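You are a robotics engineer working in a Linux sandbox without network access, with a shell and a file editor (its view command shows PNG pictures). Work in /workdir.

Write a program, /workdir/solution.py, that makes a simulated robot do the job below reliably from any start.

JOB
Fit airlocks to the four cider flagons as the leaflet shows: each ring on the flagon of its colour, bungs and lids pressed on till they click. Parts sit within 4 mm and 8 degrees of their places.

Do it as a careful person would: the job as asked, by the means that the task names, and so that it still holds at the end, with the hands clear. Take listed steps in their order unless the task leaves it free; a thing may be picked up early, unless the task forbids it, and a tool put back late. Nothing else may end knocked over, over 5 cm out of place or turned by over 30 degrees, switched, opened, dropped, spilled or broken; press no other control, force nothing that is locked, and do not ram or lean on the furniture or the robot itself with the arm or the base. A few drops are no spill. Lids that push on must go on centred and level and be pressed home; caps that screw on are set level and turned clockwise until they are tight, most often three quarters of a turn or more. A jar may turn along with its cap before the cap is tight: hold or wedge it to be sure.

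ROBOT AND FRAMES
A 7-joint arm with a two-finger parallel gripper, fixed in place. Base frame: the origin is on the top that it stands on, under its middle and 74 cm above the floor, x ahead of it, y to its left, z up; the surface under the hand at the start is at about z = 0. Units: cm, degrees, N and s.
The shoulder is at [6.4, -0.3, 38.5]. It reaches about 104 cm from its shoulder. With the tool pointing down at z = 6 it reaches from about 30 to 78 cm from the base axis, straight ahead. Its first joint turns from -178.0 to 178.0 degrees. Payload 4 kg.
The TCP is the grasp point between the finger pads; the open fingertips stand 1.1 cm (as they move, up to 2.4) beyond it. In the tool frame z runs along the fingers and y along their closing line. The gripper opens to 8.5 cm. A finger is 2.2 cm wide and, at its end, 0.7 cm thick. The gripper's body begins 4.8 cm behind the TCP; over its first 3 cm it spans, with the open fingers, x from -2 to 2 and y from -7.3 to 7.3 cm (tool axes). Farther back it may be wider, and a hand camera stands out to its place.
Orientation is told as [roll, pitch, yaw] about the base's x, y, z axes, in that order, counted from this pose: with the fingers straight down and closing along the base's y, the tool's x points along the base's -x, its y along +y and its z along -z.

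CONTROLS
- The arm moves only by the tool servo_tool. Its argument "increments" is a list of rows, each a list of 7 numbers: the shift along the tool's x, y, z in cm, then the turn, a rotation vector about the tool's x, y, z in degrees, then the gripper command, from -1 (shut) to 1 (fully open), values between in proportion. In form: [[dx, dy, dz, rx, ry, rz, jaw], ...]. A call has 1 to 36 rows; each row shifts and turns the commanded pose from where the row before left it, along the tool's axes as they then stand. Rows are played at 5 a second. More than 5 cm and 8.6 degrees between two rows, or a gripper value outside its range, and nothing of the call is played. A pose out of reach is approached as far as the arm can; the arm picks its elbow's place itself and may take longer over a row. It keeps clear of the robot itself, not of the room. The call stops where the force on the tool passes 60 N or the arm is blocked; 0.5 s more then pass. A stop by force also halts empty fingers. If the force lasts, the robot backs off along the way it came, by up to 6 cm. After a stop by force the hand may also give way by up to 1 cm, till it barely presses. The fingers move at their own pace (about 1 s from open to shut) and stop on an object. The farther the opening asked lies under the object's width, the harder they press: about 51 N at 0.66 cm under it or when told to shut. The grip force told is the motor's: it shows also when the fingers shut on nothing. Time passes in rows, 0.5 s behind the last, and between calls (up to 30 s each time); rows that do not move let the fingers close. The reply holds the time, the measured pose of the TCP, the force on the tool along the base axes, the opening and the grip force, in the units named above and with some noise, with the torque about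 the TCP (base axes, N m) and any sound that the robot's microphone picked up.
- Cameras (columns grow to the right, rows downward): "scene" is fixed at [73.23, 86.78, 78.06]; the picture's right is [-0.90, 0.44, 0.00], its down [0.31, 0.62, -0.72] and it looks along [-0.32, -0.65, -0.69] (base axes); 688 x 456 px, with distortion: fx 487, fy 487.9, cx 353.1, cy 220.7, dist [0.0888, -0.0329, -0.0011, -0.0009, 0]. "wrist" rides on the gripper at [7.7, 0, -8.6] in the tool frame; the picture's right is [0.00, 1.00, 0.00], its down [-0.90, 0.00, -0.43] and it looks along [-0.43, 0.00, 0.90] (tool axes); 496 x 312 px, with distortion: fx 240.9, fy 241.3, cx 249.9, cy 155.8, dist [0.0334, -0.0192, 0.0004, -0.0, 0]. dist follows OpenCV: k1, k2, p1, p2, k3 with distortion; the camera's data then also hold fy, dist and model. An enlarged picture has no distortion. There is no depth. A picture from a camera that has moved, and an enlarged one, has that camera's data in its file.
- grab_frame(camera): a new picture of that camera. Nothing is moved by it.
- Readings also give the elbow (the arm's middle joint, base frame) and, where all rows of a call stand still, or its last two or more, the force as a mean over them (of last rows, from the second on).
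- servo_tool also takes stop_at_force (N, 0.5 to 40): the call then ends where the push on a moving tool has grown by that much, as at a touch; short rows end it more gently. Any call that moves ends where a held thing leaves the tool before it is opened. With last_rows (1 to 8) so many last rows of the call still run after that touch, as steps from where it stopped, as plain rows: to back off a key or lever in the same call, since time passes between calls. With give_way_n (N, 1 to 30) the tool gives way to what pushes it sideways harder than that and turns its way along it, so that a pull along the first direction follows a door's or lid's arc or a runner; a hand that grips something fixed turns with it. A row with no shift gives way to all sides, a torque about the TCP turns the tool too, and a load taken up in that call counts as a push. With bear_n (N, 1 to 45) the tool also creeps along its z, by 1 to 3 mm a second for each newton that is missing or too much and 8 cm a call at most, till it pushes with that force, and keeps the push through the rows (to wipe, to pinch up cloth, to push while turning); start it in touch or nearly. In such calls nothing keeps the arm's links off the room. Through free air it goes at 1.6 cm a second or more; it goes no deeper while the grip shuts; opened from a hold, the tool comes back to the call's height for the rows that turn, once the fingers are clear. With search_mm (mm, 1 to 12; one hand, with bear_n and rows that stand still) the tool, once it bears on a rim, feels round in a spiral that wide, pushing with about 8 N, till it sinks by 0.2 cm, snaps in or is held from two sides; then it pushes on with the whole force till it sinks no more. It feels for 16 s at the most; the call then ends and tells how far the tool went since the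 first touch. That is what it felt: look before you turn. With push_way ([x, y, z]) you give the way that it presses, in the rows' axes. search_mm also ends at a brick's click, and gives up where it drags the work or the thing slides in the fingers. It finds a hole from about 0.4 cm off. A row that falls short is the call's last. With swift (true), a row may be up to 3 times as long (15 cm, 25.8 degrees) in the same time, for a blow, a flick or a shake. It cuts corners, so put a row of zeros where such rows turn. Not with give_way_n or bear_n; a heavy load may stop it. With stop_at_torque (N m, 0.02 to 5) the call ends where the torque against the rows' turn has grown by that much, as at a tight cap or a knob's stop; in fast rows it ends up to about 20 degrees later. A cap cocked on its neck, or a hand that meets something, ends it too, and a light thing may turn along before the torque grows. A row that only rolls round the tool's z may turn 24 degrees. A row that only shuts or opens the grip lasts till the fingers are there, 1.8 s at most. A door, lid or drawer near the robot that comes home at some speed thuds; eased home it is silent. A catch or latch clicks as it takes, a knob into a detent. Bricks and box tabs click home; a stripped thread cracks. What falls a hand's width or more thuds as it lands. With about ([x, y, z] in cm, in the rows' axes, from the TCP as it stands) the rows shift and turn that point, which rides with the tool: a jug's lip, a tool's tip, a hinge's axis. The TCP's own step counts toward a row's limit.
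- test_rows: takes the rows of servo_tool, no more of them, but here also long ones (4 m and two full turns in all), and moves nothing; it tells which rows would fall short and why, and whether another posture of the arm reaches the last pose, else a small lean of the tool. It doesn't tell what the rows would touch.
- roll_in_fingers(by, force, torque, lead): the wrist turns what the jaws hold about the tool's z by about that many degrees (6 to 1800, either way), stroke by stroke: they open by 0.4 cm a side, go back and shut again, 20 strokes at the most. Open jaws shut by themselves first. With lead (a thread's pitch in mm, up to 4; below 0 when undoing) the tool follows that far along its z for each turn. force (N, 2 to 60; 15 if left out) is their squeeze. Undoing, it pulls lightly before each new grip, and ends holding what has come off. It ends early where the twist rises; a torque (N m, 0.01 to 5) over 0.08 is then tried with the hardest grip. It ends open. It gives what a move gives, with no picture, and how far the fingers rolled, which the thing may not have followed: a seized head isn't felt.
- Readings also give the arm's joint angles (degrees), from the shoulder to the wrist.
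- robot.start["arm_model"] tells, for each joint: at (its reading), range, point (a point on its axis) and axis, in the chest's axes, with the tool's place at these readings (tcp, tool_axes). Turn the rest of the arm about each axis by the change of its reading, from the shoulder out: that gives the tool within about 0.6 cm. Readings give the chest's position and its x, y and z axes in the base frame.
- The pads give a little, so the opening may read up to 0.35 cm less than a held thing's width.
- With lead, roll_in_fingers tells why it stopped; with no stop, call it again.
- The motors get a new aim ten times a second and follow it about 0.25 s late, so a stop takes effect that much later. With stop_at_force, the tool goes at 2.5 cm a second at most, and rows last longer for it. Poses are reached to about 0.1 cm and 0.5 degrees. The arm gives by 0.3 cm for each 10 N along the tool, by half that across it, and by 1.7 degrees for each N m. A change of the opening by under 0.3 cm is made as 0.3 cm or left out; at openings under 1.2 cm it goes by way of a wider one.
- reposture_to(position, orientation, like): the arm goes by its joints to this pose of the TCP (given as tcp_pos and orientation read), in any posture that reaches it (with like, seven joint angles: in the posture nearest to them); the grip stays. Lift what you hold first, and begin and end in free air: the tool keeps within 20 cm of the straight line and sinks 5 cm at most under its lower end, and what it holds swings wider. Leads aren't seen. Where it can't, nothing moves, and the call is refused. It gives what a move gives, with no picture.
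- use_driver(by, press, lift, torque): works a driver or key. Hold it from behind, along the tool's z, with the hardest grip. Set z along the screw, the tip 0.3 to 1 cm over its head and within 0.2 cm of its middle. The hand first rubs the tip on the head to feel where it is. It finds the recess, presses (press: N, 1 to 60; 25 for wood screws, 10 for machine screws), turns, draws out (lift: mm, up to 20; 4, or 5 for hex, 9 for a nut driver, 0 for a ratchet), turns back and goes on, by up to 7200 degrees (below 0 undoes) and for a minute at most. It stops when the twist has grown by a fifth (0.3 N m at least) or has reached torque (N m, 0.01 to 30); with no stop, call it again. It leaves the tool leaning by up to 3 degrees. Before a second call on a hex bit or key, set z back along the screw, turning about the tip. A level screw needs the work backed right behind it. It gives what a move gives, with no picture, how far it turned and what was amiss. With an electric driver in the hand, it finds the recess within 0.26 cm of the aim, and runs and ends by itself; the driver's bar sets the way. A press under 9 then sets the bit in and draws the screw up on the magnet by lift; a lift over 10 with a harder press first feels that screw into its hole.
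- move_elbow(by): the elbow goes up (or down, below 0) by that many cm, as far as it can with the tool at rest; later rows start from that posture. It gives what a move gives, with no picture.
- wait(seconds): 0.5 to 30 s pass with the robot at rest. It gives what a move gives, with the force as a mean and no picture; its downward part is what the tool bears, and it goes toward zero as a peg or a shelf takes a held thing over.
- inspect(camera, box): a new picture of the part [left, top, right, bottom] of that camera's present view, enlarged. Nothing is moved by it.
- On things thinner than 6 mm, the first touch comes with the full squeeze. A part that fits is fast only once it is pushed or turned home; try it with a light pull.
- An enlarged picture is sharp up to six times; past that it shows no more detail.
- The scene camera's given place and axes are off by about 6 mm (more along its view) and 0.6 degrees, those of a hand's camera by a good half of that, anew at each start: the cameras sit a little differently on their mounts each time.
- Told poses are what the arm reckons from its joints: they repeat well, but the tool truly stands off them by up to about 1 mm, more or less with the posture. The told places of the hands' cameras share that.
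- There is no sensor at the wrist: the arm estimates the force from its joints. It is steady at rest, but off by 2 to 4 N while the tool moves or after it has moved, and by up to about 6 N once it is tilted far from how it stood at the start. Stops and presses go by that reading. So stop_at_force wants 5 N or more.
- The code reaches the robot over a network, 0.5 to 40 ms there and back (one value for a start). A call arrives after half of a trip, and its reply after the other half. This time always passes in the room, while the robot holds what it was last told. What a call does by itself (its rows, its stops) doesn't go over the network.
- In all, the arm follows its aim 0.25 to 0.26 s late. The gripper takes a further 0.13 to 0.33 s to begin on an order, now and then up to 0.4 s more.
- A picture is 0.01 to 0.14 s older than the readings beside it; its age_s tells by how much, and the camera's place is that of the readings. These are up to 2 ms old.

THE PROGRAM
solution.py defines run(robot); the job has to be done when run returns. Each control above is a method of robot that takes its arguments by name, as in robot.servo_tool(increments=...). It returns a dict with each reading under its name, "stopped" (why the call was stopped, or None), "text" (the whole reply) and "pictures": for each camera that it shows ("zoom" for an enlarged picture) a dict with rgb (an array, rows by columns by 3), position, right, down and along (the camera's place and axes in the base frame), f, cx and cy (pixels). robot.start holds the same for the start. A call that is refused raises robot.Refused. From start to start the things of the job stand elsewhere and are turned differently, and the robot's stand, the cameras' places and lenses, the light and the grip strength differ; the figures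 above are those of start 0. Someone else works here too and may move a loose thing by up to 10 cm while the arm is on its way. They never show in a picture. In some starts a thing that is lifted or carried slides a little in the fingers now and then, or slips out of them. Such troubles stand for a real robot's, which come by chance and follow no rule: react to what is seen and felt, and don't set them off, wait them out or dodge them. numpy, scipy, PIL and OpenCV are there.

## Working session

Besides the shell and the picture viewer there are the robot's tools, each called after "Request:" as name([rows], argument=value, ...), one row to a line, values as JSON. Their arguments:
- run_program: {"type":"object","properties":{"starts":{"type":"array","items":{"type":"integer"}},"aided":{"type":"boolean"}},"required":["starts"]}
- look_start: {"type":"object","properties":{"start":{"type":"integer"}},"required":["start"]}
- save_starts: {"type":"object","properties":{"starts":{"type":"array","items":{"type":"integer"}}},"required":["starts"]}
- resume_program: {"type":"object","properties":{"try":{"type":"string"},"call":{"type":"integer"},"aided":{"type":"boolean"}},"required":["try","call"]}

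Start 0 reads:
t: 0.0
tcp_pos: [29.71, 35.11, 35.74]
orientation: [0.0, 0.0, 0.0]
ft_force: [0.0, 0.0, 0.0]
wrist_torque: [0.0, 0.0, 0.0]
grip_width: 8.53
finger_force: 0.0
joint angles: [52.5, 18.4, -4.5, 93.6, 1.5, 68.0, 122.7]
elbow: [14.5, 10.21, 78.4]
chest position: [-0.01, -0.01, 38.48]
chest axes: [[1.0, 0.0, 0.0], [0.0, 1.0, 0.0], [0.0, 0.0, 1.0]]
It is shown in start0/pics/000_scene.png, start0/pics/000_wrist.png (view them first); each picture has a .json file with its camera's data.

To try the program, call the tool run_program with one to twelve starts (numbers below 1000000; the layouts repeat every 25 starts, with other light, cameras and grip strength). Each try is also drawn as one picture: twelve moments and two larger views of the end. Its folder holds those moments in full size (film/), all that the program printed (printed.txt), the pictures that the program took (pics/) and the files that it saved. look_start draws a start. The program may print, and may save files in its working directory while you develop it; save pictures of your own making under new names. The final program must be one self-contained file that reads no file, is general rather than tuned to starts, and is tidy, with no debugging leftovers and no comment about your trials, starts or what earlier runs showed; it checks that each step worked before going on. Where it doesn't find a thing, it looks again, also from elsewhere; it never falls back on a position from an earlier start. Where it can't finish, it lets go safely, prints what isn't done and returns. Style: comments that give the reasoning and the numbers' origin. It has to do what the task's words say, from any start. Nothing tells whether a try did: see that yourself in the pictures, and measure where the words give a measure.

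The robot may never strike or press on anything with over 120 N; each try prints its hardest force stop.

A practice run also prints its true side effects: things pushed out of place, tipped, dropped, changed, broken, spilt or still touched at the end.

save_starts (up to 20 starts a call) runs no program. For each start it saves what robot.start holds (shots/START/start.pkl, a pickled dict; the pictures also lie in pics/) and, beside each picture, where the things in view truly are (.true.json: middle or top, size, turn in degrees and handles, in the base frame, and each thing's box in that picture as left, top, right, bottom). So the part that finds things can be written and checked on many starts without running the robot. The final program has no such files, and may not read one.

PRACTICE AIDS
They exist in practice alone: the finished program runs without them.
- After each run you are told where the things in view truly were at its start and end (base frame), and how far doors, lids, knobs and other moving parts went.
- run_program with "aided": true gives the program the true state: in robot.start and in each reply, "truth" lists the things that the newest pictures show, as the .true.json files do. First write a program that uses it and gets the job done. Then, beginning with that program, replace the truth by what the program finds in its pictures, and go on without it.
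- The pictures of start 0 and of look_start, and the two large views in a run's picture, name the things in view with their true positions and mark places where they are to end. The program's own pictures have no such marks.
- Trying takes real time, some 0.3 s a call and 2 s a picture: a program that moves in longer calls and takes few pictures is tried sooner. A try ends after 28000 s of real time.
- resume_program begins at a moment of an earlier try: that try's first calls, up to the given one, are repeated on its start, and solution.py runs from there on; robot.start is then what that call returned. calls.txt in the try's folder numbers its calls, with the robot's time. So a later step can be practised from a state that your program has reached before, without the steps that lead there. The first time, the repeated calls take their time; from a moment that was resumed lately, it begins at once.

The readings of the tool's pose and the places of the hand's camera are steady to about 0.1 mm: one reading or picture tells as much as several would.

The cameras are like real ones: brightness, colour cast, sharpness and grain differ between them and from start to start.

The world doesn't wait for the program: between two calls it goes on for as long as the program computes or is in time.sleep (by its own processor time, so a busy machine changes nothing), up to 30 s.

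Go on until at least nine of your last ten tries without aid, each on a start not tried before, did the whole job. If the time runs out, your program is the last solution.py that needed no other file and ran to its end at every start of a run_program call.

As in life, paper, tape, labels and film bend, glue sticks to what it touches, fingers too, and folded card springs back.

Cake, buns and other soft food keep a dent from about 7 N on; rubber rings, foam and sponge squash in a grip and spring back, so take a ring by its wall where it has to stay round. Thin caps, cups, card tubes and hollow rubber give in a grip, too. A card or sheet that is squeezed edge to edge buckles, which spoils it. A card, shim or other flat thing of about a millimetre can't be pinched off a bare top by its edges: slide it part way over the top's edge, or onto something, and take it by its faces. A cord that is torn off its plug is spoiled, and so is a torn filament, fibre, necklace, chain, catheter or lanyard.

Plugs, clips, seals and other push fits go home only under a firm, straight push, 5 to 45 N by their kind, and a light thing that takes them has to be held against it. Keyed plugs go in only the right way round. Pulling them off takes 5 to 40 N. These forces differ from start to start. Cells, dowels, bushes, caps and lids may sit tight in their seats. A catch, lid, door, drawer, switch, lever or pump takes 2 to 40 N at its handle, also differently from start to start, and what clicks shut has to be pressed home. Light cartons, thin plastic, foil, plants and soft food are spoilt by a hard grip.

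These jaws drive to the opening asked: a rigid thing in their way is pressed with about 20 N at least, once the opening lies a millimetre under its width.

View /workdir/start0/pics/000_scene.png

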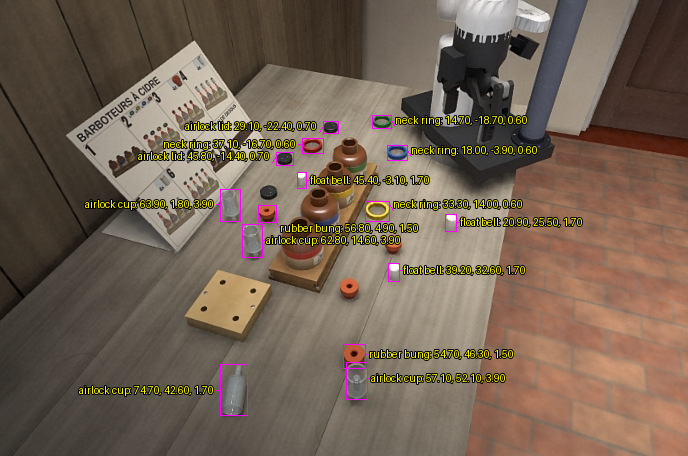

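View /workdir/start0/pics/000_wrist.png

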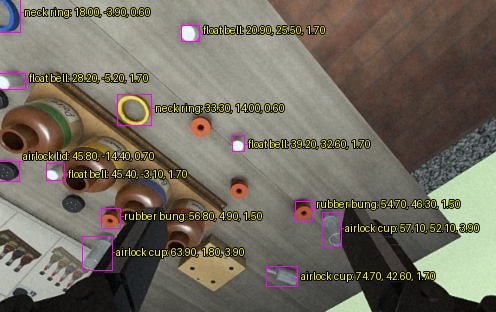

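```bash
cd /workdir; ls -laR . | head -50; cat start0/pics/*.json; nproc; free -g; python3 -c "import cv2, scipy, numpy; print(cv2.__version__, scipy.__version__, numpy.__version__)"
```

```text
.:
total 16
drwxr-xr-x  4 agent agent 4096 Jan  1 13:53 .
drwxr-xr-x 22 root  root  4096 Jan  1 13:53 ..
drwxr-xr-x  2 agent agent 4096 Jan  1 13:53 pics
drwxr-xr-x  3 agent agent 4096 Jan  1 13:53 start0

./pics:
total 8
drwxr-xr-x 2 agent agent 4096 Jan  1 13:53 .
drwxr-xr-x 4 agent agent 4096 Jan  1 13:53 ..

./start0:
total 12
drwxr-xr-x 3 agent agent 4096 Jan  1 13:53 .
drwxr-xr-x 4 agent agent 4096 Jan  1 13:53 ..
drwxr-xr-x 2 agent agent 4096 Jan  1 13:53 pics

./start0/pics:
total 720
drwxr-xr-x 2 agent agent   4096 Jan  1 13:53 .
drwxr-xr-x 3 agent agent   4096 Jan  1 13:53 ..
-rw-r--r-- 1 agent agent    275 Jan  1  1970 000_scene.json
-rw-r--r-- 1 agent agent 443416 Jan  1  1970 000_scene.png
-rw-r--r-- 1 agent agent    268 Jan  1  1970 000_wrist.json
-rw-r--r-- 1 agent agent 273637 Jan  1  1970 000_wrist.png
{"position": [73.23, 86.78, 78.06], "right": [-0.8972, 0.4416, 0.0], "down": [0.3057, 0.6212, -0.7216], "along": [-0.3187, -0.6474, -0.6923], "f": 487.0, "cx": 353.1, "cy": 220.7, "fy": 487.9, "dist": [0.0888, -0.0329, -0.0011, -0.0009, 0], "model": "radial", "age_s": 0.116}{"position": [21.92, 35.09, 44.45], "right": [0.0007, 1.0, 0.0009], "down": [0.9035, -0.0011, 0.4288], "along": [0.4288, 0.0005, -0.9035], "f": 240.9, "cx": 249.9, "cy": 155.8, "fy": 241.3, "dist": [0.0334, -0.0192, 0.0004, -0.0, 0], "model": "radial", "age_s": 0.103}2
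               total        used        free      shared  buff/cache   available
Mem:               3           0           3           0           0           3
Swap:              0           0           0
4.12.0 1.16.1 2.3.5
```

Request:
save_starts(starts=[0,1,2,3,4,5,6,7,8,9,10,11,12])

```text
shots/0: start.pkl, pics/000_scene.true.json, pics/000_wrist.true.json
shots/1: start.pkl, pics/000_scene.true.json, pics/000_wrist.true.json
shots/2: start.pkl, pics/000_scene.true.json, pics/000_wrist.true.json
shots/3: start.pkl, pics/000_scene.true.json, pics/000_wrist.true.json
shots/4: start.pkl, pics/000_scene.true.json, pics/000_wrist.true.json
shots/5: start.pkl, pics/000_scene.true.json, pics/000_wrist.true.json
shots/6: start.pkl, pics/000_scene.true.json, pics/000_wrist.true.json
shots/7: start.pkl, pics/000_scene.true.json, pics/000_wrist.true.json
shots/8: start.pkl, pics/000_scene.true.json, pics/000_wrist.true.json
shots/9: start.pkl, pics/000_scene.true.json, pics/000_wrist.true.json
shots/10: start.pkl, pics/000_scene.true.json, pics/000_wrist.true.json
shots/11: start.pkl, pics/000_scene.true.json, pics/000_wrist.true.json
shots/12: start.pkl, pics/000_scene.true.json, pics/000_wrist.true.json
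```

```bash
cd /workdir; cat > solution.py <<'EOF'
import numpy as np
def run(robot):
    print(robot.start.keys())
    print(robot.start['text'])
    print(robot.start.get('truth'))
    print(robot.start['arm_model'])
    for box in ([60,35,270,255],[60,90,170,200],[130,35,250,150],[110,140,230,255],[250,120,400,300],[170,250,290,350], [200,340,400,430],[210,170,290,270]):
        r = robot.inspect(camera='scene', box=box)
        print(r['text'])
        print({k:(v if k!='rgb' else v.shape) for k,v in r['pictures']['zoom'].items()})
EOF
```

```text
(no output)
```

Request:
run_program(starts=[0], aided=true)

```text
start 0: the program ran to its end; ended at 0 s after 8 calls; force stops 0; side effects: none; picture: runs/002_start0/film.png
truly, at the start (base frame, cm): neck ring middle [37.1, -16.7, 0.6], turned 121.0 degrees; airlock cup middle [62.8, 14.6, 3.9], turned 31.0 degrees; float bell middle [20.9, 25.5, 1.7], turned 18.0 degrees; neck ring middle [18.0, -3.9, 0.6], turned 55.0 degrees; airlock cup middle [74.7, 42.6, 1.7], turned -24.0 degrees; float bell middle [45.4, -3.1, 1.7], turned 49.0 degrees; neck ring middle [33.3, 14.0, 0.6], turned 152.0 degrees; airlock cup middle [63.9, 1.8, 3.9], turned -55.0 degrees; float bell middle [39.2, 32.6, 1.7], turned -23.0 degrees; neck ring middle [14.7, -18.7, 0.6], turned -36.0 degrees; airlock cup middle [57.1, 52.1, 3.9], turned -142.0 degrees; float bell middle [28.2, -5.2, 1.7], turned 77.0 degrees; rubber bung middle [56.8, 4.9, 1.5], turned 83.0 degrees; airlock lid middle [45.8, -14.4, 0.7], turned 150.0 degrees; rubber bung middle [54.7, 46.3, 1.5], turned 125.0 degrees; airlock lid middle [29.1, -22.4, 0.7], turned -140.0 degrees
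truly, at the end (base frame, cm): neck ring middle [37.1, -16.7, 0.6], turned 121.0 degrees; airlock cup middle [62.8, 14.6, 3.9], turned 31.0 degrees; float bell middle [20.9, 25.5, 1.7], turned 18.0 degrees; neck ring middle [18.0, -3.9, 0.6], turned 55.0 degrees; airlock cup middle [74.7, 42.6, 1.7], turned -24.0 degrees; float bell middle [45.4, -3.1, 1.7], turned 49.0 degrees; neck ring middle [33.3, 14.0, 0.6], turned 152.0 degrees; airlock cup middle [63.9, 1.8, 3.9], turned -55.0 degrees; float bell middle [39.2, 32.6, 1.7], turned -23.0 degrees; neck ring middle [14.7, -18.7, 0.6], turned -36.0 degrees; airlock cup middle [57.1, 52.1, 3.9], turned -142.0 degrees; float bell middle [28.2, -5.2, 1.7], turned 77.0 degrees; rubber bung middle [56.8, 4.9, 1.5], turned 83.0 degrees; airlock lid middle [45.8, -14.4, 0.7], turned 150.0 degrees; rubber bung middle [54.7, 46.3, 1.5], turned 125.0 degrees; airlock lid middle [29.1, -22.4, 0.7], turned -140.0 degrees
2.74], 'tool_axes': [[-1.0, -0.0004, -0.0001], [-0.0004, 1.0, 0.0004], [0.0001, 0.0004, -1.0]]}
2.09 times; it has an f, cx and cy of its own
{'position': array([73.23, 86.78, 78.06]), 'right': array([-0.8972,  0.4416,  0.    ]), 'down': array([ 0.3057,  0.6212, -0.7216]), 'along': array([-0.3187, -0.6474, -0.6923]), 'f': 1016.6, 'cx': 726.8, 'cy': 380.8, 'age_s': 0.112, 'rgb': (452, 688, 3)}
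4.18 times; it has an f, cx and cy of its own
{'position': array([73.23, 86.78, 78.06]), 'right': array([-0.8972,  0.4416,  0.    ]), 'down': array([ 0.3057,  0.6212, -0.7216]), 'along': array([-0.3187, -0.6474, -0.6923]), 'f': 2037.2, 'cx': 1316.0, 'cy': 535.3, 'age_s': 0.105, 'rgb': (452, 688, 3)}
4.00 times; it has an f, cx and cy of its own
{'position': array([73.23, 86.78, 78.06]), 'right': array([-0.8972,  0.4416,  0.    ]), 'down': array([ 0.3057,  0.6212, -0.7216]), 'along': array([-0.3187, -0.6474, -0.6923]), 'f': 1946.9, 'cx': 983.9, 'cy': 728.4, 'age_s': 0.089, 'rgb': (452, 688, 3)}
3.97 times; it has an f, cx and cy of its own
{'position': array([73.23, 86.78, 78.06]), 'right': array([-0.8972,  0.4416,  0.    ]), 'down': array([ 0.3057,  0.6212, -0.7216]), 'along': array([-0.3187, -0.6474, -0.6923]), 'f': 1934.3, 'cx': 1059.1, 'cy': 316.7, 'age_s': 0.095, 'rgb': (452, 688, 3)}
2.53 times; it has an f, cx and cy of its own
{'position': array([73.23, 86.78, 78.06]), 'right': array([-0.8972,  0.4416,  0.    ]), 'down': array([ 0.3057,  0.6212, -0.7216]), 'along': array([-0.3187, -0.6474, -0.6923]), 'f': 1230.9, 'cx': 414.4, 'cy': 252.6, 'age_s': 0.112, 'rgb': (452, 688, 3)}
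4.56 times; it has an f, cx and cy of its own
{'position': array([73.23, 86.78, 78.06]), 'right': array([-0.8972,  0.4416,  0.    ]), 'down': array([ 0.3057,  0.6212, -0.7216]), 'along': array([-0.3187, -0.6474, -0.6923]), 'f': 2219.4, 'cx': 898.4, 'cy': -131.9, 'age_s': 0.095, 'rgb': (452, 688, 3)}
3.48 times; it has an f, cx and cy of its own
{'position': array([73.23, 86.78, 78.06]), 'right': array([-0.8972,  0.4416,  0.    ]), 'down': array([ 0.3057,  0.6212, -0.7216]), 'along': array([-0.3187, -0.6474, -0.6923]), 'f': 1694.3, 'cx': 525.5, 'cy': -337.0, 'age_s': 0.112, 'rgb': (452, 688, 3)}
4.54 times; it has an f, cx and cy of its own
{'position': array([73.23, 86.78, 78.06]), 'right': array([-0.8972,  0.4416,  0.    ]), 'down': array([ 0.3057,  0.6212, -0.7216]), 'along': array([-0.3187, -0.6474, -0.6923]), 'f': 2212.0, 'cx': 809.3, 'cy': 229.0, 'age_s': 0.095, 'rgb': (452, 688, 3)}
```

```bash
cd /workdir; ls -R runs/002_start0; cat runs/002_start0/printed.txt | head -20; cat shots/0/pics/000_scene.true.json; cat runs/002_start0/calls.txt
```

```text
runs/002_start0:
calls.txt
film
film.png
pics
printed.txt
solution.py

runs/002_start0/film:
00_0s.png
01_0s.png
02_0s.png
03_0s.png
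04_0s.png
05_0s.png
06_0s.png
07_0s.png
08_0s.png
09_0s.png
10_0s.png
11_0s.png

runs/002_start0/pics:
000_scene.json
000_scene.png
000_wrist.json
000_wrist.png
001_zoom.json
001_zoom.png
002_zoom.json
002_zoom.png
003_zoom.json
003_zoom.png
004_zoom.json
004_zoom.png
005_zoom.json
005_zoom.png
006_zoom.json
006_zoom.png
007_zoom.json
007_zoom.png
008_zoom.json
008_zoom.png
dict_keys(['stopped', 'text', 't', 'tcp_pos', 'orientation', 'ft_force', 'wrist_torque', 'grip_width', 'finger_force', 'joint angles', 'elbow', 'chest position', 'chest axes', 'truth', 'pictures', 'arm_model'])
t: 0.0
tcp_pos: [29.71, 35.11, 35.74]
orientation: [0.0, 0.0, 0.0]
ft_force: [0.0, 0.0, 0.0]
wrist_torque: [0.0, 0.0, 0.0]
grip_width: 8.53
finger_force: 0.0
joint angles: [52.5, 18.4, -4.5, 93.6, 1.5, 68.0, 122.7]
elbow: [14.5, 10.21, 78.4]
chest position: [-0.01, -0.01, 38.48]
chest axes: [[1.0, 0.0, 0.0], [0.0, 1.0, 0.0], [0.0, 0.0, 1.0]]
[{'name': 'neck ring', 'centre': [37.1, -16.7, 0.6], 'size': [5.2, 5.2, 1.2], 'yaw': 121.0, 'tilt': 0, 'foot_top_z': [0.0, 1.2]}, {'name': 'airlock cup', 'centre': [62.8, 14.6, 3.9], 'size': [3.4, 3.4, 7.8], 'yaw': 31.0, 'tilt': 0, 'foot_top_z': [0.0, 7.8]}, {'name': 'float bell', 'centre': [20.9, 25.5, 1.7], 'size': [2.1, 2.1, 3.3], 'yaw': 18.0, 'tilt': 0, 'foot_top_z': [0.0, 3.3]}, {'name': 'neck ring', 'centre': [18.0, -3.9, 0.6], 'size': [5.2, 5.2, 1.2], 'yaw': 55.0, 'tilt': 0, 'foot_top_z': [0.0, 1.2]}, {'name': 'airlock cup', 'centre': [74.7, 42.6, 1.7], 'size': [3.4, 3.4, 7.8], 'yaw': -24.0, 'tilt': 90, 'foot_top_z': [-0.4, 3.8]}, {'name': 'float bell', 'centre': [45.4, -3.1, 1.7], 'size': [2.1, 2.1, 3.3], 'yaw': 49.0, 'tilt': 0, 'foot_top_z': [0.0, 3.3]}, {'name': 'neck ring', 'centre': [33.3, 14.0, 0.6], 'size': [5.2, 5.2, 1.2], 'yaw': 152.0, 'tilt':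 0, 'foot_top_z': [0.0, 1.2]}, {'name': 'airlock cup', 'centre': [63.9, 1.8, 3.9], 'size': [3.4, 3.4, 7.8], 'yaw': -55.0, 'tilt': 0, 'foot_top_z': [0.0, 7.8]}, {'name': 'float bell', 'centre': [39.2, 32.6, 1.7], 'size': [2.1, 2.1, 3.3], 'yaw': -23.0, 'tilt': 0, 'foot_top_z': [0.0, 3.3]}, {'name': 'neck ring', 'centre': [14.7, -18.7, 0.6], 'size': [5.2, 5.2, 1.2], 'yaw': -36.0, 'tilt': 0, 'foot_top_z': [0.0, 1.2]}, {'name': 'airlock cup', 'centre': [57.1, 52.1, 3.9], 'size': [3.4, 3.4, 7.8], 'yaw': -142.0, 'tilt': 0, 'foot_top_z': [0.0, 7.8]}, {'name': 'float bell', 'centre': [28.2, -5.2, 1.7], 'size': [2.1, 2.1, 3.3], 'yaw': 77.0, 'tilt': 0, 'foot_top_z': [0.0, 3.3]}, {'name': 'rubber bung', 'centre': [56.8, 4.9, 1.5], 'size': [3.5, 3.5, 2.9], 'yaw': 83.0, 'tilt': 0, 'foot_top_z': [0.0, 2.9]}, {'name': 'airlock lid', 'centre': [45.8, -14.4, 0.7], 'size': [4.1, 4.1, 1.3], 'yaw': 150.0, 'tilt': 0, 'foot_top_z': [0.0, 1.3]}, {'name': 'rubber bung', 'centre': [54.7, 46.3, 1.5], 'size': [3.5, 3.5, 2.9], 'yaw': 125.0, 'tilt': 0, 'foot_top_z': [0.0, 2.9]}, {'name': 'airlock lid', 'centre': [29.1, -22.4, 0.7], 'size': [4.1, 4.1, 1.3], 'yaw': -140.0, 'tilt': 0, 'foot_top_z': [0.0, 1.3]}]
{'at': [52.48, 18.44, -4.47, 93.56, 1.51, 68.04, 122.74], 'range': [[-175.0, 175.0], [-126.0, 126.0], [-175.0, 175.0], [2.0, 145.0], [-175.0, 175.0], [-117.0, 117.0], [-175.0, 175.0]], 'point': [[6.0, 0.0, -12.83], [6.43, -0.33, 0.0], [10.99, 4.56, 19.96], [14.51, 10.19, 39.93], [24.42, 26.81, 32.16], [29.72, 35.08, 28.21], [29.7, 35.1, 11.46]], 'axis': [[0.0, 0.0, 1.0], [-0.7931, 0.6091, 0.0], [-0.1927, -0.2509, -0.9487], [-0.8357, 0.5486, 0.0246], [-0.5013, -0.7804, 0.3736], [-0.8413, 0.5405, 0.0002], [-0.0001, -0.0004, 1.0]], 'slides': [False, False, False, False, False, False, False], 'tcp':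 [29.71, 35.11, -2.74], 'tool_axes': [[-1.0, -0.0004, -0.0001], [-0.0004, 1.0, 0.0004], [0.0001, 0.0004, -1.0]]}
2.09 times; it has an f, cx and cy of its own
{'position': array([73.23, 86.78, 78.06]), 'right': array([-0.8972,  0.4416,  0.    ]), 'down': array([ 0.3057,  0.6212, -0.7216]), 'along': array([-0.3187, -0.6474, -0.6923]), 'f': 1016.6, 'cx': 726.8, 'cy': 380.8, 'age_s': 0.112, 'rgb': (452, 688, 3)}
4.18 times; it has an f, cx and cy of its own
{'position': array([73.23, 86.78, 78.06]), 'right': array([-0.8972,  0.4416,  0.    ]), 'down': array([ 0.3057,  0.6212, -0.7216]), 'along': array([-0.3187, -0.6474, -0.6923]), 'f': 2037.2, 'cx': 1316.0, 'cy': 535.3, 'age_s': 0.105, 'rgb': (452, 688, 3)}
4.00 times; it has an f, cx and cy of its own
{'position': array([73.23, 86.78, 78.06]), 'right': array([-0.8972,  0.4416,  0.    ]), 'down': array([ 0.3057,  0.6212, -0.7216]), 'along': array([-0.3187, -0.6474, -0.6923]), 'f': 1946.9, 'cx': 983.9, 'cy': 728.4, 'age_s': 0.089, 'rgb': (452, 688, 3)}
{"time_s": 0.0, "things": [{"name": "neck ring", "centre": [37.1, -16.7, 0.6], "size": [5.2, 5.2, 1.2], "yaw": 121.0, "tilt": 0, "foot_top_z": [0.0, 1.2], "box": [302, 138, 323, 153]}, {"name": "airlock cup", "centre": [62.8, 14.6, 3.9], "size": [3.4, 3.4, 7.8], "yaw": 31.0, "tilt": 0, "foot_top_z": [0.0, 7.8], "box": [242, 224, 262, 257]}, {"name": "float bell", "centre": [20.9, 25.5, 1.7], "size": [2.1, 2.1, 3.3], "yaw": 18.0, "tilt": 0, "foot_top_z": [0.0, 3.3], "box": [445, 214, 456, 231]}, {"name": "neck ring", "centre": [18.0, -3.9, 0.6], "size": [5.2, 5.2, 1.2], "yaw": 55.0, "tilt": 0, "foot_top_z": [0.0, 1.2], "box": [387, 145, 407, 160]}, {"name": "airlock cup", "centre": [74.7, 42.6, 1.7], "size": [3.4, 3.4, 7.8], "yaw": -24.0, "tilt": 90, "foot_top_z": [-0.4, 3.8],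 "box": [220, 364, 247, 415]}, {"name": "float bell", "centre": [45.4, -3.1, 1.7], "size": [2.1, 2.1, 3.3], "yaw": 49.0, "tilt": 0, "foot_top_z": [0.0, 3.3], "box": [297, 172, 306, 188]}, {"name": "neck ring", "centre": [33.3, 14.0, 0.6], "size": [5.2, 5.2, 1.2], "yaw": 152.0, "tilt": 0, "foot_top_z": [0.0, 1.2], "box": [365, 201, 389, 221]}, {"name": "airlock cup", "centre": [63.9, 1.8, 3.9], "size": [3.4, 3.4, 7.8], "yaw": -55.0, "tilt": 0, "foot_top_z": [0.0, 7.8], "box": [220, 189, 240, 221]}, {"name": "float bell", "centre": [39.2, 32.6, 1.7], "size": [2.1, 2.1, 3.3], "yaw": -23.0, "tilt": 0, "foot_top_z": [0.0, 3.3], "box": [388, 263, 399, 281]}, {"name": "neck ring", "centre": [14.7, -18.7, 0.6], "size": [5.2, 5.2, 1.2], "yaw": -36.0, "tilt": 0, "foot_top_z": [0.0, 1.2], "box": [372, 115, 391, 128]}, {"name": "airlock cup", "centre": [57.1, 52.1, 3.9], "size": [3.4, 3.4, 7.8], "yaw": -142.0, "tilt": 0, "foot_top_z": [0.0, 7.8], "box": [346, 362, 367, 399]}, {"name": "float bell", "centre": [28.2, -5.2, 1.7], "size": [2.1, 2.1, 3.3], "yaw": 77.0, "tilt": 0, "foot_top_z": [0.0, 3.3]}, {"name": "rubber bung", "centre": [56.8, 4.9, 1.5], "size": [3.5, 3.5, 2.9], "yaw": 83.0, "tilt": 0, "foot_top_z": [0.0, 2.9], "box": [258, 205, 276, 222]}, {"name": "airlock lid", "centre": [45.8, -14.4, 0.7], "size": [4.1, 4.1, 1.3], "yaw": 150.0, "tilt": 0, "foot_top_z": [0.0, 1.3], "box": [276, 152, 293, 165]}, {"name": "rubber bung", "centre": [54.7, 46.3, 1.5], "size": [3.5, 3.5, 2.9], "yaw": 125.0, "tilt": 0, "foot_top_z": [0.0, 2.9], "box": [343, 344, 365, 368]}, {"name": "airlock lid", "centre": [29.1, -22.4, 0.7], "size": [4.1, 4.1, 1.3], "yaw": -140.0, "tilt": 0, "foot_top_z": [0.0, 1.3], "box": [323, 121, 338, 133]}]}1 0.0 s inspect
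2 0.1 s inspect
3 0.1 s inspect
4 0.2 s inspect
5 0.2 s inspect
6 0.3 s inspect
7 0.3 s inspect
8 0.4 s inspect
```

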